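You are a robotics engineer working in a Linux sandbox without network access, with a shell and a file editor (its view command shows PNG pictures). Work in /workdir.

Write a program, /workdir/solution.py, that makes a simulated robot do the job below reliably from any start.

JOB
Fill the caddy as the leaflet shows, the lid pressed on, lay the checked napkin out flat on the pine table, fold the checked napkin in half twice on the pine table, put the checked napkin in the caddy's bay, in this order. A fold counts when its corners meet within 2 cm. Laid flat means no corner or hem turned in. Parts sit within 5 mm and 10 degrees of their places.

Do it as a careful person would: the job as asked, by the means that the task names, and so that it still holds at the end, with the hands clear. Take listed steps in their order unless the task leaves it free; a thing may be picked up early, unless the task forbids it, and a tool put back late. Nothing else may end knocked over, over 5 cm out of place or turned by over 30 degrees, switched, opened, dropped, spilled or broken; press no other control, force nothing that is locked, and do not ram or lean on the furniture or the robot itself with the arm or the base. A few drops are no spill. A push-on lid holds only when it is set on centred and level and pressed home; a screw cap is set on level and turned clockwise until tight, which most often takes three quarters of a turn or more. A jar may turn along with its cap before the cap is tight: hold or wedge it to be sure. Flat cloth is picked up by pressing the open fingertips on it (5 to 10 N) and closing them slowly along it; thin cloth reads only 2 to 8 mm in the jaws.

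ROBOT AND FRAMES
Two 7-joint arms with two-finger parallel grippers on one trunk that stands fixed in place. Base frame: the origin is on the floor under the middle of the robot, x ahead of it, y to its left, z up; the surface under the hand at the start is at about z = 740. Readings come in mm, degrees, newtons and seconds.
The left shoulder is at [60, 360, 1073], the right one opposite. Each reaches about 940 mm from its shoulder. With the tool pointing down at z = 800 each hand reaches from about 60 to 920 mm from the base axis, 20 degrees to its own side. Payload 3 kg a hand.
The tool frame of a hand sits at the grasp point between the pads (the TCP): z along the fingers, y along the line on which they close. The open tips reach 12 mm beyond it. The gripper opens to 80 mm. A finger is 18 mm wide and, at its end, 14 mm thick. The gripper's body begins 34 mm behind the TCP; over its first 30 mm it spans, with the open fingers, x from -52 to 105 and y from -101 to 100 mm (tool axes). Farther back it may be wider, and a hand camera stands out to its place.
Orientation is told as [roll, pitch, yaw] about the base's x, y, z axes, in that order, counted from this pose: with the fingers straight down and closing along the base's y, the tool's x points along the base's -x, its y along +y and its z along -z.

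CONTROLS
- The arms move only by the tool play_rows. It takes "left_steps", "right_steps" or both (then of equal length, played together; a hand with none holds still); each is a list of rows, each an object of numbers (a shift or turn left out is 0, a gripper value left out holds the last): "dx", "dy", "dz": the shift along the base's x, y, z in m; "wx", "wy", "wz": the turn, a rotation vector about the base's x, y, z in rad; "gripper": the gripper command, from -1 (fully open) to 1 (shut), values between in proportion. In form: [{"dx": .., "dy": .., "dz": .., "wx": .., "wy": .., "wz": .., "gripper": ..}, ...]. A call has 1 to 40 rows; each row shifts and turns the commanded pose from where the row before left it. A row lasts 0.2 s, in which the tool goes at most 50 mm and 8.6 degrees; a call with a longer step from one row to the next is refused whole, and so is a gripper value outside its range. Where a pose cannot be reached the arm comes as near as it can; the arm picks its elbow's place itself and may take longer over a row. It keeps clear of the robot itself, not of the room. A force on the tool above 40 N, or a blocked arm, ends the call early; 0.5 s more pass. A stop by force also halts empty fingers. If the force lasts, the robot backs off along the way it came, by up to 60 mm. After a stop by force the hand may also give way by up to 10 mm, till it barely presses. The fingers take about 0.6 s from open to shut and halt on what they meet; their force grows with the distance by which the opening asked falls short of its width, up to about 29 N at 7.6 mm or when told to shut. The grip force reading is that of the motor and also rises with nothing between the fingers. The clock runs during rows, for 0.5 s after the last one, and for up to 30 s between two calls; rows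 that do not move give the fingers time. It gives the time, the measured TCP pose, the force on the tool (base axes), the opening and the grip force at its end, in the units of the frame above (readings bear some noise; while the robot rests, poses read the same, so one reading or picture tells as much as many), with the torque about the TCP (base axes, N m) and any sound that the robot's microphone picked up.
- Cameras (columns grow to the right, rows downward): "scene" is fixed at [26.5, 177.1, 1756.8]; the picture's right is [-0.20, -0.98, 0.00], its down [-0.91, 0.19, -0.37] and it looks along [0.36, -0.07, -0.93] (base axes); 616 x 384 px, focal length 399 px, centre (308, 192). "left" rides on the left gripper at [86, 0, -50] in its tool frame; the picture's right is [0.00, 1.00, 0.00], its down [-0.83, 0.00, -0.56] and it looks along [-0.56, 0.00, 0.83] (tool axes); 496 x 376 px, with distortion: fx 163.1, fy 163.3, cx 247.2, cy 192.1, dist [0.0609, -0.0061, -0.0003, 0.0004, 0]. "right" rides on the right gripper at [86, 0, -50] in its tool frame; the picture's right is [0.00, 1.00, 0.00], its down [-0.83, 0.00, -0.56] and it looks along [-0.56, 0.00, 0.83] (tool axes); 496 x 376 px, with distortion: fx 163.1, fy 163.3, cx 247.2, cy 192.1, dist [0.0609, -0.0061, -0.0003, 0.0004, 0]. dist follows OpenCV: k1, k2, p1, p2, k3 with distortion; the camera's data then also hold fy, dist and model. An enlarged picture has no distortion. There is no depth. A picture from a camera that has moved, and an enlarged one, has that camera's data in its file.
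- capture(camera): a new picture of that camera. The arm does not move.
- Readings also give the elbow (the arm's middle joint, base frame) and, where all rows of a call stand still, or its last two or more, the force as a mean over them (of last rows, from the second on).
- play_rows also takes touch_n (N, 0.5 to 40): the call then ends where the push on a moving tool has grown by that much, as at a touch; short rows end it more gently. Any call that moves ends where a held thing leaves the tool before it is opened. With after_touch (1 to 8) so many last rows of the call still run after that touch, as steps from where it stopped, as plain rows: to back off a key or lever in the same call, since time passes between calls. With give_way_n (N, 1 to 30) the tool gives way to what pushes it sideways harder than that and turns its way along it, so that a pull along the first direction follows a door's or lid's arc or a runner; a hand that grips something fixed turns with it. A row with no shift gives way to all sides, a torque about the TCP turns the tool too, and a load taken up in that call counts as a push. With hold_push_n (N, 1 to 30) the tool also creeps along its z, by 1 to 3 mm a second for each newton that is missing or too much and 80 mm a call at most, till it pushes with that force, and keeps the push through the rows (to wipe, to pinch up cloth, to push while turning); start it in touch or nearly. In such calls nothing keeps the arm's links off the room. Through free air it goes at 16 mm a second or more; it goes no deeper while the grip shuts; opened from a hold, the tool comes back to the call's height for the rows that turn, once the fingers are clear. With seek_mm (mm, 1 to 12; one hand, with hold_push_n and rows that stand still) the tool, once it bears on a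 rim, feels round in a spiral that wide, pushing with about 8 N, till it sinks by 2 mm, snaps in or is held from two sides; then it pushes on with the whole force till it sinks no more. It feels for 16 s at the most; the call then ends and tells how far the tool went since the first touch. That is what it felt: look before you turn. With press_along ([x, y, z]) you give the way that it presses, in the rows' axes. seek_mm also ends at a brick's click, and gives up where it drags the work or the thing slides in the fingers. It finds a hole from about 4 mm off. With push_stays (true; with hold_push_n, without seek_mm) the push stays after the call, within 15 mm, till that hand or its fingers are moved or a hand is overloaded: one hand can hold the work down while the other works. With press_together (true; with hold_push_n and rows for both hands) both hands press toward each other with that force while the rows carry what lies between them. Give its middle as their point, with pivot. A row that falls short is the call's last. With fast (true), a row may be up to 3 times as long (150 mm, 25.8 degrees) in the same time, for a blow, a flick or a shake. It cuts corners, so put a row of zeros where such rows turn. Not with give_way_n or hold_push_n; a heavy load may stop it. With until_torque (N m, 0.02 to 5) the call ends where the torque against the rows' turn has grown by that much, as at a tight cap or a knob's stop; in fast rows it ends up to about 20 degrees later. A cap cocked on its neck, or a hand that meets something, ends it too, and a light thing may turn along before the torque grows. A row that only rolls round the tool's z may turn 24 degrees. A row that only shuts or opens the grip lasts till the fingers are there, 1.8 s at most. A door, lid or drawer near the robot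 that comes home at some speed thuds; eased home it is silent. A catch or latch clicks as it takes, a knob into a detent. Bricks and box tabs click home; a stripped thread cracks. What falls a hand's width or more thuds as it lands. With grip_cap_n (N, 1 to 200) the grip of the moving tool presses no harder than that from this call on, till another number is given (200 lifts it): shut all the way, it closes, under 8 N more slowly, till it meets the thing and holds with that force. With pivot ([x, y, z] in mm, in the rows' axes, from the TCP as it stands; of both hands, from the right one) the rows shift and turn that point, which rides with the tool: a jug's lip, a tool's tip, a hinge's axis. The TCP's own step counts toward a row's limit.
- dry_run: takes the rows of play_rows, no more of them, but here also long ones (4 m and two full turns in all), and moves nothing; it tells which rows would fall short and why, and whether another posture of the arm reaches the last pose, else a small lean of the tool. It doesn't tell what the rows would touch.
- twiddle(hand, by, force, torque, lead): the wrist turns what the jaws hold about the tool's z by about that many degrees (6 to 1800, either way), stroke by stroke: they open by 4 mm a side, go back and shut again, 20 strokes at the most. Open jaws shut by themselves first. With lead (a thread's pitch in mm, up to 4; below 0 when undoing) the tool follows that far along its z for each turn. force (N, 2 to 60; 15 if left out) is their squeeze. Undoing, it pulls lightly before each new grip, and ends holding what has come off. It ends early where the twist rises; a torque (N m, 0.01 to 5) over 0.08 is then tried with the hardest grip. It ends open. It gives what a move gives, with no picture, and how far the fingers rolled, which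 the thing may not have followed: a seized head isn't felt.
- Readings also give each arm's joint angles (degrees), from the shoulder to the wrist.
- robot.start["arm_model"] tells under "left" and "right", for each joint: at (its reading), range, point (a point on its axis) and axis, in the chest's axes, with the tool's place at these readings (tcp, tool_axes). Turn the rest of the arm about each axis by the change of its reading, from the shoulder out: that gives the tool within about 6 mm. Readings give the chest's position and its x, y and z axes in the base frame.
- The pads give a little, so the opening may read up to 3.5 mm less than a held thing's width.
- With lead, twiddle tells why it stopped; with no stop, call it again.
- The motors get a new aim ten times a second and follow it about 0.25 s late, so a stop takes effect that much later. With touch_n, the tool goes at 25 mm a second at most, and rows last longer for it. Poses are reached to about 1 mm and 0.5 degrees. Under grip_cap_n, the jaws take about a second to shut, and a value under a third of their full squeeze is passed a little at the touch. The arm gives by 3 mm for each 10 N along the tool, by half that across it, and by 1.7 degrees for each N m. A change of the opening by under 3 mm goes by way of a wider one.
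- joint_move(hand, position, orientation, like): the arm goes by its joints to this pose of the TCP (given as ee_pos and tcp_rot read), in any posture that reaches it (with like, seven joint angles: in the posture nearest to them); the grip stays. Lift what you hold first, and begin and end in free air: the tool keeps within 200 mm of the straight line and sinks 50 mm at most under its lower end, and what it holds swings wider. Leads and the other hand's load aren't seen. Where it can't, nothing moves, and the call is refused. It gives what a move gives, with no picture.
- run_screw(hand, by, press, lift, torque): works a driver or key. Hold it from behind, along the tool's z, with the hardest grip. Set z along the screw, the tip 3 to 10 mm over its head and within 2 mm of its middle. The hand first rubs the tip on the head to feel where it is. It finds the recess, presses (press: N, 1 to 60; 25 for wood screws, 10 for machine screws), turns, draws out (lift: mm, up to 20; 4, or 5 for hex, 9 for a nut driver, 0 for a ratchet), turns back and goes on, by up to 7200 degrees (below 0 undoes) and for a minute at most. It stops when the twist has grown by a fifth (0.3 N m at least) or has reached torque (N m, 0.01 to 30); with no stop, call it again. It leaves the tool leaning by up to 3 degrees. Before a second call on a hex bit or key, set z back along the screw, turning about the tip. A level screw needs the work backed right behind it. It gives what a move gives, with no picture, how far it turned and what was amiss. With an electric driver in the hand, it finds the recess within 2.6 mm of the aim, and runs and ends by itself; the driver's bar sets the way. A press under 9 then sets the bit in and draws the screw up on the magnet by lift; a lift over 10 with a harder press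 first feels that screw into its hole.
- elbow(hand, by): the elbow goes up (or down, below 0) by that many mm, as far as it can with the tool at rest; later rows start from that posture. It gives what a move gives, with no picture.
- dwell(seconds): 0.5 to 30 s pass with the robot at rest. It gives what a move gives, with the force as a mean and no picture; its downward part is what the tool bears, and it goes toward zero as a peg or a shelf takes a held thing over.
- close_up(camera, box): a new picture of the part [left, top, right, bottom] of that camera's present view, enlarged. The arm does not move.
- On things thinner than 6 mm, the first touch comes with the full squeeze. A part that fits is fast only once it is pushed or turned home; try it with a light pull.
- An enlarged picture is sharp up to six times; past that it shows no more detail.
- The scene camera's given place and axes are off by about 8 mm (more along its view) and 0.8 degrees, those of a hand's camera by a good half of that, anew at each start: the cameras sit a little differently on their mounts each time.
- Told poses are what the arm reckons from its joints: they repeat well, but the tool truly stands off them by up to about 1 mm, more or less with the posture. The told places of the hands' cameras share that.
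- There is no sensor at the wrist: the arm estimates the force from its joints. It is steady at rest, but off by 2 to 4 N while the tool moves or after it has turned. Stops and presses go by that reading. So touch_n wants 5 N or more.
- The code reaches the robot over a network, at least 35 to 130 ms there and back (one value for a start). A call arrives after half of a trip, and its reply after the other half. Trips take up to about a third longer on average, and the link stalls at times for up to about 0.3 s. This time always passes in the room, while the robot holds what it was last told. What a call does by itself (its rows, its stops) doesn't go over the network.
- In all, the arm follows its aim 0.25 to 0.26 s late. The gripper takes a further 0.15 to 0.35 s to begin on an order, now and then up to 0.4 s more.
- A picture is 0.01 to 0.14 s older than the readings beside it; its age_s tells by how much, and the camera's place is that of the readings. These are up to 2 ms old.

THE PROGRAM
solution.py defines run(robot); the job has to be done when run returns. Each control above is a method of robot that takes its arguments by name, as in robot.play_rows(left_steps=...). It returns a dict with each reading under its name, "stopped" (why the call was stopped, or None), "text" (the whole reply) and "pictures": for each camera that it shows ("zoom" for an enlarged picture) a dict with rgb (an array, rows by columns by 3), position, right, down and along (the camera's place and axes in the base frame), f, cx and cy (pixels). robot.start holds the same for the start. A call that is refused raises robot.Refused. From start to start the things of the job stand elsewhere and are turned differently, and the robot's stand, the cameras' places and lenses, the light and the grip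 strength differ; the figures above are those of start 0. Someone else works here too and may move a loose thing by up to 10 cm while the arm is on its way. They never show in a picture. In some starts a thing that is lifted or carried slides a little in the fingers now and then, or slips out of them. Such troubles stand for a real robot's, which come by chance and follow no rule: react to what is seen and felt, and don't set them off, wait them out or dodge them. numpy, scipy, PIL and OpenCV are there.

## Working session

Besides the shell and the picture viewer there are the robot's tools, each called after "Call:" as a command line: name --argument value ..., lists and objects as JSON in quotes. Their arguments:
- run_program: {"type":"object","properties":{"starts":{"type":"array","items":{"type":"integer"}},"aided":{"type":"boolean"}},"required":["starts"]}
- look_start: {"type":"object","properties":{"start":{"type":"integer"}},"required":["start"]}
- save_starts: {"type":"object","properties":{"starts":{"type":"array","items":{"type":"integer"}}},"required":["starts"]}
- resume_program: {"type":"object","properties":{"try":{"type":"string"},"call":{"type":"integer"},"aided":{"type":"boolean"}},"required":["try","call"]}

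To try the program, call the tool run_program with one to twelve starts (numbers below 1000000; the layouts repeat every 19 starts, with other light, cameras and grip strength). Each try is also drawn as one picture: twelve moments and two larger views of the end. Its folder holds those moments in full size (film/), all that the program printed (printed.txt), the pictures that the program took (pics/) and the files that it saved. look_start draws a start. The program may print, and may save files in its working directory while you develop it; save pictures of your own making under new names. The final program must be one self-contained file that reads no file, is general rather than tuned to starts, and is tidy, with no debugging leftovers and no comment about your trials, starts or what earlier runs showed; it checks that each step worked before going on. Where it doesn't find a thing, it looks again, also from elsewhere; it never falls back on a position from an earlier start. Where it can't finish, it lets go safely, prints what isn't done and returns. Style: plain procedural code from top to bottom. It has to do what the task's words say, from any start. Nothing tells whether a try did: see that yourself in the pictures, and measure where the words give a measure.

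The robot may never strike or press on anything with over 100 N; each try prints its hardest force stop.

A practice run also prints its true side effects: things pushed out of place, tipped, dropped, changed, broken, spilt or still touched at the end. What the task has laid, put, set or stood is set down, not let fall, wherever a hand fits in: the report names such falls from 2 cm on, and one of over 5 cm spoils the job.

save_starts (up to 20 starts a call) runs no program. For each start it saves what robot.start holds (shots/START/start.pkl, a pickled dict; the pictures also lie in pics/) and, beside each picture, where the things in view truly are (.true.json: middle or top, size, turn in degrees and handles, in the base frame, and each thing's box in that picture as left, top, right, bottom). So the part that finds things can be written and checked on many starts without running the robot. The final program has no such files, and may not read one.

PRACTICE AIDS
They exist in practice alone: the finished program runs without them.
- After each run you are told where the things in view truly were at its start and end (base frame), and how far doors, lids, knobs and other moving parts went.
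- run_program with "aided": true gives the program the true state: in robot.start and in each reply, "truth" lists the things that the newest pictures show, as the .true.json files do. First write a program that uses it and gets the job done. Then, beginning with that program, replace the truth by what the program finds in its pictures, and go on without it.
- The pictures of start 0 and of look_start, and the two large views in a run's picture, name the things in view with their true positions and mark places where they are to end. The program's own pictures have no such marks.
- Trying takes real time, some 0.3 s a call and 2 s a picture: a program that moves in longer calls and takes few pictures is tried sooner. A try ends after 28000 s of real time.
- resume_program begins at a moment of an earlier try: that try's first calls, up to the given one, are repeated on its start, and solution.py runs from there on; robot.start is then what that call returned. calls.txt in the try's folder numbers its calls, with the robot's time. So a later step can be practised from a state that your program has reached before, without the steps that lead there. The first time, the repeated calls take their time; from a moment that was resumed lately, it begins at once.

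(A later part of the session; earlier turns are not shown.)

```bash
cd /workdir && wc -l f/*.py && cat f/10_base.py f/20_motion.py
```

```text
   22 f/05_debug.py
   54 f/10_base.py
  157 f/20_motion.py
  115 f/30_cam.py
   97 f/40_caddy_vis.py
  169 f/50_parts_vis.py
  374 f/60_fill.py
  141 f/70_cloth_vis.py
  524 f/80_napkin.py
    6 f/85_begin.py
   36 f/90_main.py
 1695 total
"""Fill the supper caddy, then spread the checked napkin, fold it twice and lay it in the caddy's bay."""
import cv2
import numpy as np
from scipy.optimize import least_squares
from scipy.spatial.transform import Rotation

# Lengths are in mm and angles in degrees, in the base frame.
TABLE = 740.0
UP = np.array([0.0, 0.0, 1.0])
FINGERS_DOWN = np.diag([-1.0, 1.0, -1.0])
CAMERA_ON_TOOL = np.array([86.0, 0.0, -50.0])
SHOULDER = {'left': np.array([60.0, 360.0]), 'right': np.array([60.0, -360.0])}
HANDS = ('left', 'right')
SIDE = {'left': 1, 'right': -1}

# What the program has learnt so far: the last reading, the cameras' mounts, the caddy's place and so on.
state = {}


# ---------------------------------------------------------------- geometry

def unit(v):
    return np.asarray(v, float) / np.linalg.norm(v)


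def heading(v):
    return float(np.degrees(np.arctan2(v[1], v[0])))


def toward(angle):
    return np.array([np.cos(np.radians(angle)), np.sin(np.radians(angle))])


def wrap(angle, period=360.0):
    return (angle + period / 2) % period - period / 2


def off_points(points, point):
    return np.linalg.norm(points - point, axis=-1)


def at_height(points, z):
    points = np.asarray(points, float)[..., :2]
    return np.concatenate([points, np.broadcast_to(z, points.shape[:-1])[..., None]], -1)


def turn(axis, angle):
    return Rotation.from_rotvec(unit(axis) * np.radians(angle)).as_matrix()


def tool(yaw=0.0, pitch=0.0, roll=0.0):
    return Rotation.from_euler('xyz', [roll, pitch, yaw], degrees=True).as_matrix() @ FINGERS_DOWN


# ---------------------------------------------------------------- moving

class GiveUp(Exception):
    """A step of the job cannot be finished."""


def call(control, **arguments):
    reply = getattr(state['robot'], control)(**arguments)
    if 'left_ee_pos' in reply:
        state['reading'] = reply
    note(control, reply)  #D
    return reply


def try_call(control, **arguments):
    """Like call, but gives None if the robot refuses."""
    try:
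        return call(control, **arguments)
    except state['robot'].Refused:
        log('   refused', control, __import__('sys').exc_info()[1])  #D
        return None


def position(hand):
    return np.array(state['reading'][hand + '_ee_pos'], float)


def orientation(hand):
    return tool(*state['reading'][hand + '_tcp_rot'][::-1])


def opening(hand):
    return state['reading'][hand + '_finger_gap']


def bearing(hand, point):
    """The direction from the hand's shoulder to a point: the yaw at which its wrist is at ease there."""
    return heading(np.asarray(point)[:2] - SHOULDER[hand])


def row(shift=(0, 0, 0), spin=(0, 0, 0), gap=None):
    values = dict(zip(('dx', 'dy', 'dz', 'wx', 'wy', 'wz'), map(float, [*np.divide(shift, 1000), *spin])))
    return values if gap is None else dict(values, gripper=float(np.clip(1 - gap / 40, -1, 1)))


def rows_through(legs, step, spin):
    """Rows for each hand. A leg maps hands to (place, orientation, gap); what is left out or None stays."""
    hands = sorted({hand for leg in legs for hand in leg})
    poses = {hand: (position(hand), orientation(hand)) for hand in hands}
    rows = {hand: [] for hand in hands}
    for leg in legs:
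        changes = {}
        for hand in hands:
            place, turned, gap = (*leg.get(hand, ()), None, None, None)[:3]
            place = poses[hand][0] if place is None else np.asarray(place, float)
            turned = poses[hand][1] if turned is None else turned
            changes[hand] = (place - poses[hand][0], Rotation.from_matrix(turned @ poses[hand][1].T).as_rotvec(), gap)
            poses[hand] = (place, turned)
        count = max(max(np.linalg.norm(shift) / step, np.degrees(np.linalg.norm(twist)) / spin)
                    for shift, twist, _ in changes.values())
        count = max(1, int(np.ceil(count)))
        for hand, (shift, twist, gap) in changes.items():
            rows[hand] += [row(shift / count, twist / count, gap)] * count
    return rows, poses


def go(legs, step=45.0, spin=8.4, **options):
    """Move through the legs; tells whether the hands arrived."""
    rows, poses = rows_through(legs, step, spin)
    for first in range(0, max(map(len, rows.values())), 40):
        if call('play_rows', **{hand + '_steps': rows[hand][first:first + 40] for hand in rows}, **options)['stopped']:
            return False
    return all(np.linalg.norm(position(hand) - place) < 8 and np.trace(turned @ orientation(hand).T) > 2.99
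               for hand, (place, turned) in poses.items())


def move(hand, place=None, turned=None, gap=None, **options):
    return go([{hand: (place, turned, gap)}], **options)


def in_reach(legs):
    """Whether a dry run gets through these legs."""
    rows, _ = rows_through(legs, 400.0, 60.0)
    reply = try_call('dry_run', **{hand + '_steps': steps for hand, steps in rows.items()})
    return reply is not None and not any('fall short' in key for key in reply)


def wrist_roll(hand, point, turned):
    """How far the wrist is rolled from the middle of its range."""
    return wrap(heading(turned[:, 1]) - 90 - bearing(hand, point) + 45 * SIDE[hand])


def reach_strain(hand, place, turned):
    """How far the wrist would be from where the arm holds it with ease; 0 well within reach."""
    wrist = place - 210 * turned[:, 2]
    stretch = np.linalg.norm(wrist - at_height(SHOULDER[hand], 1073.0))
    other = np.linalg.norm(wrist[:2] - SHOULDER[hand] * [1, -1])
    return max(0, 330 - stretch, stretch - 770, 250 - other) + 3 * max(0, abs(wrist_roll(hand, wrist, turned)) - 135)


def way_to(hand, place, turned, gap=None, clear=TABLE + 110):
    """Legs to a pose: up to a clear height, across with the wrist turning the way that it can, and down."""
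    here, now = position(hand), orientation(hand)
    legs = [{hand: (at_height(here, clear),)}] if here[2] < clear - 5 else []
    start, end = at_height(here, max(here[2], clear)), at_height(place, max(place[2], clear))
    yaws = [wrist_roll(hand, point, axes) + bearing(hand, point) - 45 * SIDE[hand] for point, axes in ((here, now), (place, turned))]
    if abs(yaws[1] - yaws[0]) > 120:
        legs.append({hand: ((start + end) / 2, tool(np.mean(yaws)))})
    legs.append({hand: (end, turned, gap)})
    return legs + ([{hand: (place,)}] if end[2] > place[2] else [])


def set_gap(hands, gap):
    call('play_rows', **{hand + '_steps': [row(gap=gap), row()] for hand in hands})


def raise_elbow(hand):
    """Bring the elbow back up if it has drifted to one side."""
    wrist = position(hand) - 210 * orientation(hand)[:, 2]
    if abs((state['reading'][hand + '_elbow'][:2] - SHOULDER[hand]) @ toward(bearing(hand, wrist) + 90)) > 90:
        log('   elbow', hand, np.array(state['reading'][hand + '_joint angles']).round(), state['reading'][hand + '_elbow'])  #D
        try_call('elbow', hand=hand, by=400)


def travel(hand, place, turned, gap=None, clear=TABLE + 110):
    """Bring the hand to a pose in free air, by its joints where the straight way fails; tells whether it is there."""
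    if not go(way_to(hand, place, turned, gap, clear)):
        move(hand, at_height(position(hand), max(position(hand)[2], clear + 100)))
        easy = [-SIDE[hand] * bearing(hand, place), 10, 0, 115, 0, 55, SIDE[hand] * wrist_roll(hand, place, turned) - 45]
        log('   joint move', hand, place)  #D
        if not (try_call('joint_move', hand=hand, position=list(at_height(place, max(place[2], clear + 100))), like=easy,
                        orientation=list(Rotation.from_matrix(turned @ FINGERS_DOWN).as_euler('xyz', degrees=True)))
                and move(hand, place, turned, gap)):
            return False
    raise_elbow(hand)
    return True


def persist(legs, **options):
    """Like go, but goes on to the last leg where the arm has fallen short of it without meeting anything."""
    arrived = go(legs, **options)
    for _ in range(3):
        if not arrived and not state['reading']['stopped']:
            arrived = go(legs[-1:], **options)
    return arrived


def park(hand):
    place = np.array([400.0, 540.0 * SIDE[hand], 1050.0])
    if np.linalg.norm(position(hand) - place) > 20:
        travel(hand, place, tool(10 * SIDE[hand]), 80, clear=TABLE + 160)


def make_room_for(hand):
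    park('left' if hand == 'right' else 'right')
```

```bash
cd /workdir && cat f/80_napkin.py | head -420
```

```text
# ---------------------------------------------------------------- handling cloth

PRESS_HEIGHT = TABLE + 10
LAYER = 3.0
SHEET, STRIP, PACKET = (NAPKIN, NAPKIN), (NAPKIN, NAPKIN / 2), (NAPKIN / 2, NAPKIN / 2)


def look_at_napkin(layers=1):
    """The map of the whole napkin, from above the place where it should be or else from places round it."""
    make_room_for('left')
    middle, partial = state['napkin'], None
    searches = [middle + way for way in ((0, 250), (150, 0), (0, -250))]
    for _ in range(5):
        travel('left', *viewpoint('left', at_height(middle + [30, 0], TABLE), 0, 375, 10), 80)
        cloth = napkin_map(wide_view('left'), middle, 300)
        if cloth and cloth['free'].all():
            radius = np.linalg.norm(cloth['outline'] - cloth['middle'], axis=1).max()
            view = close_view('left', at_height(cloth['middle'], TABLE), 0.9 * radius + 20)
            closer = napkin_map(view, cloth['middle'], int(radius) + 60, LAYER * (layers - 1))
            keep('look', views=[view], middle=cloth['middle']); cloth_log('look')  #D
            state['napkin'] = cloth['middle']
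            return closer if closer and closer['free'].all() else cloth
        log('not whole', cloth and cloth['middle'])  #D
        partial = cloth or partial
        if cloth is None and not searches:
            break
        middle = cloth['middle'] if cloth else searches.pop(0)
    if partial is None:
        raise GiveUp('the napkin was not found')
    state['napkin'] = partial['middle']
    return partial


def corner_closely(hand, corner):
    """The corner as the hand's camera sees it now in an enlarged picture; as before if it sees no cloth."""
    view = close_view(hand, at_height(corner['tip'] + 15 * toward(corner['inward']), TABLE), 55)
    cloth = napkin_map(view, corner['tip'], 90)
    if cloth is None:
        return corner
    fits = [fit_corner(cloth, corner['tip'], corner['inward'])]
    fits += [fit for fit in outline_corners(cloth) if np.linalg.norm(fit['tip'] - corner['tip']) < 20]
    return max(fits, key=lambda fit: fit['score'])


def lies_still(hand, cloth, point, radius, slack):
    """Whether the hand's camera sees the napkin's outline round this point where it was."""
    now = napkin_map(wide_view(hand), point, radius + 40)
    edge = [] if now is None else now['outline'][now['free'] & (np.linalg.norm(now['outline'] - point, axis=1) < radius)]
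    log('   still', hand, len(edge), len(edge) and np.percentile(off_outline(cloth, edge), [50, 70, 88]))  #D
    return len(edge) > 30 and np.percentile(off_outline(cloth, edge), 70 if radius < 100 else 88) < slack


def hover(grips, gap=80):
    """Bring the hands over their points; grips maps hands to (point, orientation).

    A point close to the shoulder is neared low and from farther out, so that the upper arm keeps leaning forward."""
    for hand, (point, turned) in grips.items():
        close = max(0, 420 - np.linalg.norm(point - SHOULDER[hand]))
        if not travel(hand, at_height(point + close * toward(bearing(hand, point)), TABLE + 80), turned, gap, clear=TABLE + 120):
            return False
        if close and not persist([{hand: (at_height(point, TABLE + 80 - min(close / 6, 15)),)}]):
            return False
    return True


def press_depth(hand):
    """How far below the touch the hand aims so as to press on cloth; less near the shoulder, where the arm is stiff."""
    return np.interp(np.linalg.norm(position(hand)[:2] - SHOULDER[hand]), (300, 480), (1.3, 2.4))


def press_on(grips, gap):
    """Set the fingertips down on the cloth; gives the heights at which the hands then aim, or None."""
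    if not persist([{hand: (at_height(point, TABLE + height), turned, gap) for hand, (point, turned) in grips.items()}
                    for height in (45, 24, 24, 24, 24)], step=20):
        return None
    aims = {hand: PRESS_HEIGHT + 3 - press_depth(hand) for hand in grips}
    go([{hand: (at_height(point, aims[hand]),) for hand, (point, _) in grips.items()}] + [dict.fromkeys(grips, ())] * 3, step=3)
    for _ in range(4):
        if state['reading']['stopped']:
            aims = {hand: position(hand)[2] for hand in grips}
        changes = {hand: position(hand)[2] - press_depth(hand) - aims[hand] for hand in grips}
        log('   press', *changes.values())  #D
        if all(-0.4 < change < 0.8 for change in changes.values()):
            break
        call('play_rows', **{hand + '_steps': [row(changes[hand] * UP)] + [row()] * 3 for hand in grips})
        aims = {hand: aims[hand] + changes[hand] for hand in grips}
    return aims if max(aims.values()) < PRESS_HEIGHT + 20 else None


def pinch(grips, gap, creep=None):
    """Press the open fingertips on the cloth, shut them slowly and lift a little; tells whether all hold cloth.

    A hand that is given a direction to creep in goes that way as it shuts, so that its leading finger stays put."""
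    aims = press_on(grips, gap)
    if aims is None:
        return False
    for hand in sorted(grips, reverse=True):
        aim = at_height(position(hand), aims[hand])
        for width in np.linspace(gap, 0, int(gap // 7) + 1)[1:]:
            for _ in range(3):
                target = at_height(grips[hand][0] + (creep[hand] * (gap - width) / 2 if creep else 0), aim[2])
                if not call('play_rows', **{hand + '_steps': [row(target - aim), row(gap=width)]})['stopped']:
                    aim = target
                    break
                call('play_rows', **{hand + '_steps': [row(-0.6 * press_depth(hand) * UP)]})
                aim = position(hand)
    go([{hand: (at_height(position(hand), max(PRESS_HEIGHT + 20, aims[hand] + 15)),) for hand in grips}], step=10)
    log('pinch', *[opening(hand) for hand in grips])  #D
    return holds_cloth(grips)


def holds_cloth(hands):
    return all(0.9 < opening(hand) < 16 for hand in hands)


def withdraw(hands):
    for _ in range(3):
        if go([{hand: (position(hand) + 20 * UP,) for hand in hands},
               {hand: (at_height(position(hand), max(position(hand)[2] + 20, TABLE + 110)),) for hand in hands}], step=20):
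            break


def release(hands, gap=24):
    set_gap(hands, gap)
    withdraw(hands)


def drag(start, end):
    """Press the shut fingertips of the left hand on the cloth and draw it along."""
    nearest = min(np.linalg.norm(point - SHOULDER['left']) for point in np.linspace(start, end, 5))
    turned = tool(bearing('left', start), np.clip((320 - nearest) / 4, 0, 20))
    tips = 12 * turned[:2, 2]
    if hover({'left': (start - tips, turned)}, 0) and press_on({'left': (start - tips, turned)}, 0):
        for _ in range(4):
            if move('left', at_height(end - tips, PRESS_HEIGHT), step=12) or position('left')[2] > PRESS_HEIGHT + 8:
                break
    withdraw(['left'])


def smooth(tip, inward, start, layers=1):
    """Stroke the shut fingertips of the left hand outward over a corner, just above the cloth, and press its tip down."""
    height, way = PRESS_HEIGHT + 3 + LAYER * layers, toward(inward)
    if hover({'left': (tip + start * way, tool(wrap(inward + 60, 180) - 60))}, 0):
        go([{'left': (at_height(tip + start * way, height + 1),)}, {'left': (at_height(tip + 8 * way, height),)}], step=12)
        move('left', at_height(position('left'), PRESS_HEIGHT + 1), step=3)
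    withdraw(['left'])


def take_corners(cloth, pair):
    """Pinch a corner across its tip with each hand, each after a last look; tells whether both are held."""
    grips = {}
    for hand, corner in pair.items():
        if not hover({hand: (corner['tip'], tool(corner['inward']))}) or not lies_still(hand, cloth, corner['tip'], 55, 24):
            return False
        seen = corner_closely(hand, corner) if corner['score'] > 0.6 else corner
        seen = seen if seen['score'] > 0.6 else corner
        grips[hand] = (seen['tip'] + 14 * toward(seen['inward']), tool(seen['inward']))
    return pinch(grips, 42)


def corner_by_hems(hand, tip, ways):
    """Where the hand's camera sees the two edges meet that leave a corner near this point in these directions."""
    view = close_view(hand, at_height(tip + 15 * ways.sum(0), TABLE), 75)
    cloth = napkin_map(view, tip, 110)
    keep('hems', views=[view], middle=tip, tip=tip, ways=ways); was = tip  #D
    for (way, other), reach in zip([ways, ways[::-1]] * 3, (45, 45, 25, 25, 12, 12)) if cloth else ():
        across, along = np.array([way, other]) @ (cloth['outline'][cloth['free']] - tip).T
        edge = across[(np.abs(across) < reach) & (np.abs(along - 32) < 20)]
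        if len(edge) > 20:
            tip = tip + np.median(edge) * way
    log('hems', hand, tip, ways @ (tip - was))  #D
    return tip


def edge_grips(edges, bite):
    """Grips with the outer finger on the table; edges maps hands to (point, inward direction, yaw).

    A hand at the end of its reach leans outward, about the line on which its fingers close."""
    grips = {}
    for hand, (point, inward, yaw) in edges.items():
        lean = np.clip((np.linalg.norm(point - SHOULDER[hand]) - 775) / 2.5, 0, 15)
        turned = turn(at_height(toward(heading(inward) + 90), 0), -2) @ tool(yaw, -lean)
        grips[hand] = (point + (bite / 2 - 6) * inward - 12 * turned[:2, 2], turned)
    return grips


def hover_at_edges(cloth, edges, bite, radius):
    """Bring the hands over the edges; tells whether the napkin still lies there."""
    return hover(edge_grips(edges, bite)) and all(lies_still(hand, cloth, edges[hand][0], radius, 14) for hand in edges)


def pinch_edges(edges, bite):
    return pinch(edge_grips(edges, bite), bite + 12, creep={hand: edges[hand][1] for hand in edges})


# ---------------------------------------------------------------- laying the napkin out

def work_corner():
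    """Where the napkin's near right corner is to lie: on the table, in reach and clear of the caddy."""
    y = max(state['caddy'][1] + 215, state['first caddy'][1] + 215, *(seat(name)[1] + 140 for name in PARTS))
    inner_reach = np.sqrt(max(0, 335 ** 2 - (y + NAPKIN - 10 - SHOULDER['left'][1]) ** 2))
    return np.array([max(state['near'] + 10, SHOULDER['left'][0] + inner_reach), y])


def near_left_end(cloth):
    return cloth['outline'][np.argmax(cloth['outline'] @ toward(135))]


def stand_in(cloth, tip, inward):
    """A point of the outline that is to be taken like a corner."""
    close = cloth['outline'][np.linalg.norm(cloth['outline'] - tip, axis=1) < 45]
    inside = unit(close.mean(0) - tip + 0.05 * (cloth['middle'] - tip))
    return {'tip': tip + 18 * inside - 14 * toward(inward), 'edge': tip, 'inward': inward, 'score': 0.0, 'dyed': (2, 2)}


def hem_end(cloth, corner, sense, corners):
    """The other end of the hem that leaves this corner, counterclockwise if sense is 1.

    Also gives how sure that end is, and how straight the hem."""
    points = np.roll(cloth['outline'], -np.argmin(off_points(cloth['outline'], corner['tip'])), 0)
    points = np.concatenate([points[:1], points[1:][::sense][7::8]])
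    walked = np.cumsum(np.linalg.norm(np.diff(points, axis=0, prepend=points[:1]), axis=1))
    chords, ends = off_points(points, corner['tip']), []
    for other in corners:
        at, way = np.argmin(off_points(points, other['tip'])), heading(other['tip'] - corner['tip'])
        first, second = (corner, other)[::sense]
        slants = wrap(corner['inward'] - way - 25 * sense), wrap(other['inward'] - way - 155 * sense)
        if abs(walked[at] - NAPKIN) < 45 and tuple(second['dyed']) == (first['dyed'][1], 1 - first['dyed'][0]) and np.abs(slants).max() < 60:
            ends.append((other, other['score'] - abs(walked[at] - NAPKIN) / 200, chords[at] / walked[at]))
    at = np.argmax((chords - 0.7 * np.maximum(0, walked - NAPKIN + 20)) * (np.abs(walked - NAPKIN + 40) < 55))
    straight = chords[at] / max(walked[at], 1)
    passed = any(off_points(points[4:max(4, at - 4)], other['tip']).min(initial=99) < 12 for other in corners if other['score'] > 0.7)
    ends.append((stand_in(cloth, points[at], heading(corner['tip'] - points[at]) - 30 * sense),
                 0.3 * straight * (1 + straight ** 8) * (1 - 0.8 * passed), straight))
    return max(ends, key=lambda end: end[1])


def hem_pairs(cloth, corners):
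    """Ways to take a hem by its ends: (merit, whether the napkin is turned over by it, the ends by hand)."""
    pairs = []
    for corner in corners + [stand_in(cloth, near_left_end(cloth), -50)]:
        for sense in (1, -1):
            other, sure, straight = hem_end(cloth, corner, sense, corners)
            first, second = (corner, other)[::sense]
            way = heading(second['tip'] - first['tip'])
            far = -15 < way < 135
            if straight > 0.9 if far else -150 < way < -30:
                pair = dict(zip(HANDS, (second, first) if far else (first, second)))
                beyond = sum(max(0, np.linalg.norm(pair[hand]['tip'] - SHOULDER[hand]) - 820) for hand in HANDS)
                pairs.append((max(corner['score'], 0.45) ** 2 * sure * (1 + 0.5 * far) / (1 + beyond / 60), far, pair))
    return sorted(pairs, key=lambda pair: -pair[0])


def bring_in_reach(pair, far):
    """Drag one of the corners to where both hands can take them side by side; tells whether that was needed."""
    work, tips = work_corner(), {hand: pair[hand]['tip'] + 12 * toward(pair[hand]['inward']) for hand in HANDS}
    bodies = {hand: at_height(tips[hand], PRESS_HEIGHT + 4) + np.concatenate(hand_points(42)) @ tool(pair[hand]['inward']).T for hand in HANDS}
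    crowded = np.linalg.norm(bodies['left'][:, None] - bodies['right'], axis=-1).min() < 45 or (tips['left'] - tips['right'])[1] < 130
    for hand, other in (('right', 'left'), ('left', 'right')):
        if (crowded and hand == 'left' and not far or not 297 < np.linalg.norm(tips[hand] - SHOULDER[hand]) < (815 if far else 788)
                or tips[hand][0] < state['near'] - 30 or clearance(bodies[hand]) < 2):
            spots = floor_grid((state['near'], work[1] - 20), work + (340, 480), 10.0).reshape(-1, 2)
            costs = off_points(spots, tips[hand]) + 9 * np.maximum(0, np.abs(off_points(spots, SHOULDER[hand]) - 545) - 220)
            if hand == 'left':
                costs += 5 * np.maximum(0, 280 - off_points(spots, tips[other])) + 5 * np.maximum(0, 220 - (spots - tips[other])[:, 1])
            inside = 12 * toward(pair[hand]['inward'])
            log('drag', hand, tips[hand], spots[np.argmin(costs)])  #D
            drag(tips[hand] + inside, spots[np.argmin(costs)] + inside)
            return True
    return False


def take_far_hem(cloth, pair):
    ends = {hand: pair[hand].get('edge', pair[hand]['tip']) for hand in HANDS}
    along = unit(ends['left'] - ends['right'])
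    inward = toward(heading(along) + 90)
    edges = {hand: (ends[hand] - 14 * SIDE[hand] * along, inward, heading(along) - 90 - 90 * SIDE[hand]) for hand in HANDS}
    return hover_at_edges(cloth, edges, 22, 50) and pinch_edges(edges, 22)


def spread(far):
    """Lift the napkin by the held ends of a hem, draw that straight, and lay the napkin down from far to near."""
    work = work_corner()

    def both(x, z, half, tilt=0):
        return {hand: (np.array([work[0] + x, work[1] + NAPKIN / 2 + SIDE[hand] * half, z]),
                       turn((0, 1, 0), -tilt) @ tool(-SIDE[hand] * (90 if far else 45))) for hand in HANDS}

    half = min(135, np.linalg.norm(position('left') - position('right')) / 2)
    go([{hand: (position(hand) + 60 * UP,) for hand in HANDS}, both(230, 1095, half, 25)], step=30)
    if holds_cloth(HANDS):
        call('play_rows', **{hand + '_steps': [row([0, 3 * SIDE[hand], 0])] * int((160 - half) / 3) for hand in HANDS}, touch_n=6)
        half = (position('left')[1] - position('right')[1]) / 2 - 1.5
    log('half', half, holds_cloth(HANDS))  #D
    landing = [both(335, 1075, half, 30), both(200, 905, half, 25), both(80, 790, half),
               both(26, TABLE + 24, half, -15) if far else both(10, TABLE + 16, half)]
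    if not go(landing, step=25):
        go(landing[-1:], step=25)
    set_gap(HANDS, 20 if far else 24)
    if far:
        go([both(-15, TABLE + 23, half, -15)], step=12)
    withdraw(HANDS)
    state['napkin'] = work + NAPKIN / 2


def hang_out(point):
    """Pinch the top layer here, lift it till the napkin hangs free, and trail it out over the table."""
    work, grips = work_corner(), {'left': (point, tool(bearing('left', point)))}
    if hover(grips) and pinch(grips, 42):
        go([{'left': (at_height(point, TABLE + 200),)}, {'left': (at_height(work + (230, 110), TABLE + 440), tool(-40))},
            {'left': (at_height(work + (260, 50), TABLE + 400),)}, {'left': (at_height(work + (130, 260), TABLE + 110),)},
            {'left': (at_height(work + (40, 390), TABLE + 18),)}], step=30)
        state['napkin'] = work + (150, 220)
    release(grips)


def has_shape(cloth, sides, slack, evenness=0.4):
    """Whether the napkin is a rectangle with these sides, the near one and the left one, and has a smooth top layer."""
    square = four_sides(cloth)
    log('QUAD', square.round(), side_lengths(square).round(), off_outline(cloth, square).round(), unevenness(cloth, square), cloth['share'], 'weave', weave_evenness(cloth, square) if side_lengths(square).max() < 500 else 0)  #D
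    return (np.abs(side_lengths(square) - np.tile(sides, 2)).max() < slack and unevenness(cloth, square) < 0.7 * slack
            and abs(np.linalg.norm(square[0] - square[2]) - np.linalg.norm(square[1] - square[3])) < 2 * slack
            and weave_evenness(cloth, square) > evenness)


def true_corners(cloth):
    corners = [corner_closely('left', corner) for corner in outline_corners(cloth)[:5] if corner['score'] > 0.3]
    log('corners', *['%d,%d>%d:%d/%d%d' % (*c['tip'], c['inward'], 100 * c['score'], *c['dyed']) for c in corners])  #D
    return [corner for corner in corners if corner['score'] > 0.55]


def lay_flat():
    """Spread the napkin and smooth its corners until it is seen to lie flat at the work place; gives its map."""
    spreads, smoothed, chance = 0, False, np.random.default_rng(1)
    for _ in range(16):
        cloth = look_at_napkin()
        square, corners = four_sides(cloth), true_corners(cloth)
        if cloth['share'] > 0.9 and np.linalg.norm(square[:2] - work_corner() - [[0, 0], [0, NAPKIN]], axis=1).max() < 45:
            scores = [max((corner['score'] for corner in corners if np.linalg.norm(corner['tip'] - tip) < 12), default=0) for tip in square]
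            log('scores', np.array(scores))  #D
            if has_shape(cloth, SHEET, 14, 0.15) and min(scores) > (0.55 if smoothed else 0.84):
                return cloth
            if not smoothed and np.abs(side_lengths(square) - NAPKIN).max() < 16:
                for tip, score, missing in zip(square, scores, off_outline(cloth, square)):
                    if score <= 0.84:
                        smooth(tip, heading(cloth['middle'] - tip), 40 + 2 * missing)
                smoothed = True
                continue
        pairs = hem_pairs(cloth, corners)
        log('pairs', *['%d%s:%d,%d-%d,%d' % (100 * m, 'nf'[int(f)], *p['left']['tip'], *p['right']['tip']) for m, f, p in pairs[:4]])  #D
        if spreads > 1:
            refind_caddy('left')
        if not pairs or spreads > 2 and cloth['share'] < 0.8:
            hang_out(0.8 * near_left_end(cloth) + 0.2 * cloth['middle'])
            spreads = 0
            continue
        _, far, pair = max(pairs, key=lambda pair: pair[0] * chance.uniform(1, max(1, spreads)))
        if bring_in_reach(pair, far):
            continue
        if take_far_hem(cloth, pair) if far else take_corners(cloth, pair):
            spread(far)
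            spreads, smoothed = spreads + 1, False
        else:
            release(HANDS)
    raise GiveUp('the napkin does not lie flat')


# ---------------------------------------------------------------- folding and stowing

def lean_in_reach(hand, point, along, most):
    """How far the wrist can lean over this point in this direction; below 0 where it has to stay behind."""
    return next((lean for lean in range(most, -22, -1)
                 if np.linalg.norm(point + 210 * np.sin(np.radians(lean)) * along - SHOULDER[hand]) < 788), -22)


def fold(cloth, layers):
    """Carry the near corners, so many layers thick, over onto the far ones; tells whether they were taken.

    The napkin is first drawn nearer, for reach. The fingers trail as they land, let go early and stroke the hem flat."""
    square = four_sides(cloth)
    near, far = {'left': square[1], 'right': square[0]}, {'left': square[2], 'right': square[3]}
    along = unit(sum(far.values()) - sum(near.values()))
    leftward, drawn = toward(heading(along) + 90), 70 * along
    bite, insets = (22, {'left': -11, 'right': 11}) if layers == 1 else (34, {'left': -18, 'right': 13})

    def edges():
        return {hand: (near[hand] + insets[hand] * leftward, along, heading(along) - 90 * SIDE[hand]) for hand in HANDS}

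    def leg(share, height, most_lean=20, beyond=0):
        poses = {}
        for hand in HANDS:
            tips = starts[hand] + share * (ends[hand] - starts[hand]) + beyond * along
            lean = lean_in_reach(hand, tips, along, most_lean)
            turned = turn(at_height(leftward, 0), lean) @ tool(heading(along) - 90 * SIDE[hand])
            poses[hand] = (at_height(tips - 12 * turned[:2, 2], TABLE + height), turned)
        return poses

    taken = hover_at_edges(cloth, edges(), bite, 50)
    if taken:
        near = {hand: corner_by_hems(hand, near[hand], np.array([along, -SIDE[hand] * leftward])) for hand in HANDS}
    if not taken or not pinch_edges(edges(), bite):
        release(HANDS)
        return False
    starts = {hand: near[hand] + insets[hand] * leftward + bite * along - drawn for hand in HANDS}
    ends = {hand: starts[hand] + (NAPKIN - 2 * bite) * along for hand in HANDS}
    persist([leg(0, 28)], step=12)
    peek('drawn')  #D
    persist([leg(0.1, 64), leg(0.4, 122), leg(0.65, 115), leg(0.87, 78)], step=20)
    far = {hand: corner_by_hems(hand, far[hand] - 0.9 * drawn, np.array([-along, -SIDE[hand] * leftward])) for hand in HANDS}
    cloth_log('aimed')  #D
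    aside = np.mean([(far[hand] - near[hand]) @ leftward for hand in HANDS[layers - 1:]])
    ends = {hand: starts[hand] + ((far[hand] - starts[hand]) @ along - bite) * along + aside * leftward for hand in HANDS}
    persist([leg(1, 38)], step=15)
    peek('landed')  #D
    set_gap(HANDS, 24)
    go([leg(1, 28, 8, 25), leg(1, 22 + layers, -8, bite + 30)], step=12)
    withdraw(HANDS)
    state['napkin'] = sum(far.values()) / 2 - NAPKIN / 4 * along
    return True
```

```bash
cd /workdir && sed -n 420,530p f/80_napkin.py; cat f/85_begin.py f/90_main.py f/05_debug.py; cat mk.sh; cat x11.py; cat rs.py
```

```text
def slide_to(cloth, layers, facing, place, goal):
    """Slide the folded napkin under the left hand's open fingertips till its middle is at the place, and the side
    that faces about this way now faces the goal. It is turned first, well clear of the caddy. Gives its map."""
    for _ in range(4):
        square = four_sides(cloth)
        middle = square.mean(0)
        facing += wrap(heading(square[1] + square[2] - square[0] - square[3]) - facing, 90)
        if abs(goal - facing) < 7 and np.linalg.norm(middle - place) < 14:
            break
        grips = {'left': (middle, tool(facing - 90))}
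        if hover(grips) and lies_still('left', cloth, middle, 200, 14) and press_on(grips, 80):
            turning = (max(state['near'] + 180, place[0] - 35), max(middle[1], place[1]))
            legs = [{'left': (at_height(point, position('left')[2]), tool(goal - 90))} for point in (turning, place)]
            go(legs if abs(goal - facing) > 20 else legs[1:], step=8, spin=3)
            facing, state['napkin'] = heading(orientation('left')[:, 1]), position('left')[:2]
        withdraw(grips)
        cloth = look_at_napkin(layers)
    return cloth


def strip_place():
    """Where the middle of the once folded napkin is to lie, with its ends as the near and the far one."""
    y = work_corner()[1]
    inner_reach = np.sqrt(max(0, 303 ** 2 - (y + NAPKIN / 2 - 15 - SHOULDER['left'][1]) ** 2))
    return np.array([max(state['near'] + 10, SHOULDER['left'][0] + inner_reach - 10), y]) + (NAPKIN / 2, NAPKIN / 4)


def fold_twice(cloth):
    """Fold the flat napkin twice, looking at it after each step; gives its map, or None if a fold is not true."""
    for layers, before, after in ((1, SHEET, STRIP), (2, STRIP[::-1], PACKET)):
        for attempt in range(3):
            if layers == 2:
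                cloth = slide_to(cloth, layers, 0 if attempt else 90, strip_place(), 0)
            if not has_shape(cloth, before, 17):
                return None
            if fold(cloth, layers):
                break
            cloth = look_at_napkin(layers)
        else:
            return None
        cloth = look_at_napkin(2 * layers)
        log('FOLDED', layers)  #D
        if not has_shape(cloth, after, 17):
            return None
    return cloth


def stow(cloth):
    """Take the folded napkin by its back and draw it over the wall into the bay; tells whether it was taken."""
    square = four_sides(cloth)
    start = (square[0] + square[3]) / 2
    along = unit((square[1] + square[2]) / 2 - start)
    bay, way = from_frame(BAY, state['caddy']), toward(90 + wrap(state['caddy'][2], 90))
    level = tool(heading(way) - 90)
    leaning = turn(at_height(toward(heading(way) - 90), 0), -12) @ level
    edges = {'left': (start, along, heading(along) - 90)}
    taken = hover_at_edges(cloth, edges, 32, 120) and pinch_edges(edges, 32)
    if taken:
        go([{'left': (at_height(start - 10 * along, TABLE + 50),)}, {'left': (at_height(bay + 150 * way, TABLE + 62), level)},
            {'left': (at_height(bay + 60 * way, TABLE + 62), leaning)}, {'left': (at_height(bay - 25 * way, TABLE + 45),)},
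            {'left': (at_height(bay - 56 * way, TABLE + 29),)}], step=15)
    release(['left'])
    return taken


def look_in_bay():
    """The map of the cloth that lies in the bay and just round it, or None."""
    bay = at_height(from_frame(BAY, state['caddy']), WELL_FLOOR)
    travel('left', *viewpoint('left', bay, 0, 300, 5), 80)
    view = close_view('left', bay, 140)
    keep('bay', views=[view], middle=bay); cloth_log('bay')  #D
    return napkin_map(view, bay, 170, 6 + 3 * LAYER, in_bay=True)


def lies_in_bay():
    """Whether the napkin is seen folded and within the bay's walls."""
    cloth = look_in_bay()
    if cloth: log('in bay', np.abs(to_frame(cloth['outline'], state['caddy']) - BAY).max(), to_frame(cloth['middle'], state['caddy']) - BAY)  #D
    return cloth is not None and np.abs(to_frame(cloth['outline'], state['caddy']) - BAY).max() < 107 and has_shape(cloth, PACKET, 22, 0.1)


def unfold():
    """Lift the badly folded napkin by a far corner of its top layer, from the bay or the table, so that it falls open."""
    refind_caddy('left')
    cloth = look_in_bay()
    if cloth is None or cloth['share'] < 0.1:
        cloth = look_at_napkin()
    far = [corner for corner in outline_corners(cloth) if corner['tip'][0] > cloth['middle'][0]]
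    hang_out(cloth['middle'] + (0.6 * (far[0]['tip'] - cloth['middle']) if far else 0))


def put_in_bay(cloth):
    """Lay the folded napkin in the bay; tells whether it is seen to lie there."""
    for attempt in range(4):
        refind_caddy('left')
        place = np.array([from_frame(BAY, state['caddy'])[0], work_corner()[1] + 95])
        cloth = slide_to(cloth, 4, 90 if attempt else 0, place, 90)
        if not has_shape(cloth, PACKET, 17):
            break
        if stow(cloth):
            return lies_in_bay()
        cloth = look_at_napkin(4)
    return False
def begin(robot):
    lenses = {hand: robot.start['pictures'][hand] for hand in HANDS}
    state.update(robot=robot, reading=robot.start, placed=[], loose={}, wood={}, mount={hand: np.zeros(6) for hand in HANDS},
                 lens={hand: (lens['f'], np.array([lens['cx'], lens['cy']])) for hand, lens in lenses.items()})


def let_go_safely(hand):
    """Lower whatever the hand still holds until it touches, and open the hand."""
    if opening(hand) > 0.9 and state['reading'][hand + '_finger_force'] > 10:
        move(hand, at_height(position(hand), PRESS_HEIGHT + 8), touch_n=7)
        release([hand], min(80, opening(hand) + 20))


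def run(robot):
    begin(robot)
    try:
        calibrate('right')
        calibrate('left')
        state['first caddy'] = state['caddy']
        fill_caddy()
        log('FILLED', state['near'], work_corner())  #D
        state['napkin'] = work_corner() + 150
        state['near'] = min(state['near'], look_at_napkin()['outline'][:, 0].min())
        for attempt in range(4):
            if attempt == 2: raise GiveUp('dev limit')  #D
            if attempt:
                unfold()
            cloth = lay_flat()
            log('FLAT')  #D
            cloth = fold_twice(cloth)
            if cloth and put_in_bay(cloth):
                break
        else:
            raise GiveUp('the napkin is not folded and in the bay')
        log('DONE')  #D
    except (GiveUp, robot.Refused) as reason:
        print('Not done:', reason)
        log('GIVEUP', reason)  #D
        for hand in HANDS:
            let_go_safely(hand)
    for hand in HANDS:
        park(hand)
import time  #D
def log(*a):  #D
    with open('log.txt', 'a') as f: print('%6.1f' % state['reading']['t'], *[str(np.round(np.array(x, float), 2).tolist()).replace(' ', '') if isinstance(x, (np.ndarray, float, np.floating)) else x for x in a], file=f)  #D
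def note(control, reply):  #D
    state['n'] = state.get('n', 0) + 1  #D
    if 'truth' in reply: state.setdefault('truth', {}).update({t['name']: t for t in reply['truth']})  #D
    if control == 'dry_run':  #D
        if any('fall short' in k for k in reply): log('   dry', reply['text'][:200].replace('\n', ' '))  #D
    elif 'left_ee_pos' in reply and control != 'close_up':  #D
        extra = {k: v for k, v in reply.items() if not k.startswith(('left_', 'right_', 'chest')) and 'joints allow' not in k and k not in ('t', 'text', 'pictures', 'truth', 'stopped')}  #D
        s = ' '.join('%s%s%s F%s g%s' % (h[0].upper(), reply[h + '_ee_pos'], reply[h + '_tcp_rot'], reply[h + '_contact_force'], '%s j%d,%d,%d' % (reply[h + '_finger_gap'], *reply[h + '_joint angles'][:3])) for h in ('left', 'right') if np.abs(np.subtract(state.get('was' + h, 0), reply[h + '_ee_pos'] + [reply[h + '_finger_gap']])).max() > 0.9)  #D
        for h in ('left', 'right'): state['was' + h] = reply[h + '_ee_pos'] + [reply[h + '_finger_gap']]  #D
        log('   #%d' % state['n'], s.replace(', ', ','), (reply['stopped'] or '').split(';')[0].replace('stopped in ', '').replace('the force on the tool', 'force')[:90], extra or '', *[l for l in reply['text'].split('\n') if l.startswith('heard')])  #D
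def keep(tag, **data):  #D
    import pickle; state['kept'] = state.get('kept', 0) + 1  #D
    def slim(x): return {k: slim(v) for k, v in x.items() if k != 'colour'} if isinstance(x, dict) else [slim(v) for v in x] if isinstance(x, list) else x  #D
    pickle.dump(slim(dict(data, state={k: v for k, v in state.items() if k not in ('robot', 'reading')})), open('k%02d_%s.pkl' % (state['kept'], tag), 'wb'))  #D
def cloth_log(tag):  #D
    n = state.get('truth', {}).get('checked napkin', {})  #D
    log('TRUE', tag, str(np.array(n.get('own_corners', [])).astype(int).tolist()).replace(', ', ','), n.get('lies_open'), n.get('top_z'))  #D
def peek(tag):  #D
    call('close_up', camera='left', box=[60, 60, 436, 345]); cloth_log(tag); log(opening('left'), opening('right'))  #D
#!/bin/bash
# mk.sh [main file] : dev build;  mk.sh final : without the #D lines
cd /workdir
if [ "$1" = final ]; then cat f/[1-9]*.py | grep -v '#D$' > solution.py
else cat f/10_base.py f/05_debug.py f/[2-8]*.py ${1:-f/90_main.py} > solution.py; fi
python3 -c "import solution" && wc -l solution.py; date
def offs(tag):
    call('close_up', camera='left', box=[60, 60, 436, 345])
    c = np.array(state['truth']['checked napkin']['own_corners']); V.setdefault('b', int(np.argmin(c[:, 2])))
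    log('OFFS', tag, (c - c[V['b']]).round().astype(int).tolist(), c[V['b']].round().tolist(), opening('left'))
def scoop(edges, bite, close, ahead, extra, rise=0):
    global press_depth
    base = press_depth
    press_depth = lambda hand: base(hand) + extra
    grips, gap = edge_grips(edges, bite), bite + 12
    press_on(grips, gap)
    inward = at_height(edges['left'][1], 0)
    widths = np.linspace(gap, 0, int(gap // close) + 1)[1:]
    call('play_rows', left_steps=[row(ahead * inward + rise * UP, gap=w) for w in widths] + [row(ahead * inward)] * 2)
    call('play_rows', left_steps=[row(gap=0), row()])
    go([{'left': (at_height(position('left'), PRESS_HEIGHT + 20),)}], step=10)
def experiment(robot):
    restore_state(robot, '042_start58/k16_look.pkl')
    k = variant()
    side, diag, bite = [(12, 0, 26), (0, 45, 36), (40, 0, 28), (120, 0, 20)][k]
    log('FILLED', side, diag, bite)
    cloth = look_at_napkin(4); offs('begin')
    square = four_sides(cloth)
    along = unit(square[2] + square[3] - square[0] - square[1])
    start = square[1] + side * unit(square[0] - square[1])
    edges = {'left': (start, toward(heading(along) - diag), heading(along) - 90 - diag)}
    hover(edge_grips(edges, bite))
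    scoop(edges, bite, 4, 2.6, 0)
    offs('pinched')
    go([{'left': (at_height(start - 10 * along, TABLE + 60),)}, {'left': (at_height(start - 80 * along, TABLE + 60),)}, {'left': (at_height(start - 120 * along, TABLE + 23),)}], step=15)
    release(['left']); offs('end')
    state['napkin'] = square.mean(0) - 110 * along; look_at_napkin(4)
import pickle, os
V = {}
def restore_state(robot, path):
    state.update(pickle.load(open('/workdir/runs/' + path, 'rb'))['state']); state.update(robot=robot, reading=robot.start)
    for v in state.get('survey', []): v['colour'] = np.log(cv2.GaussianBlur(v['rgb'].astype(np.float32), (0, 0), 0.7) + 8)
def variant():
    for k in range(100):
        try: os.close(os.open('/workdir/cnt/%d' % k, os.O_CREAT | os.O_EXCL)); return k
        except FileExistsError: pass
def run(robot):
    try: experiment(robot)
    except Exception:
        import traceback; log('CRASH', traceback.format_exc()); print('CRASH', traceback.format_exc()[-200:])
```

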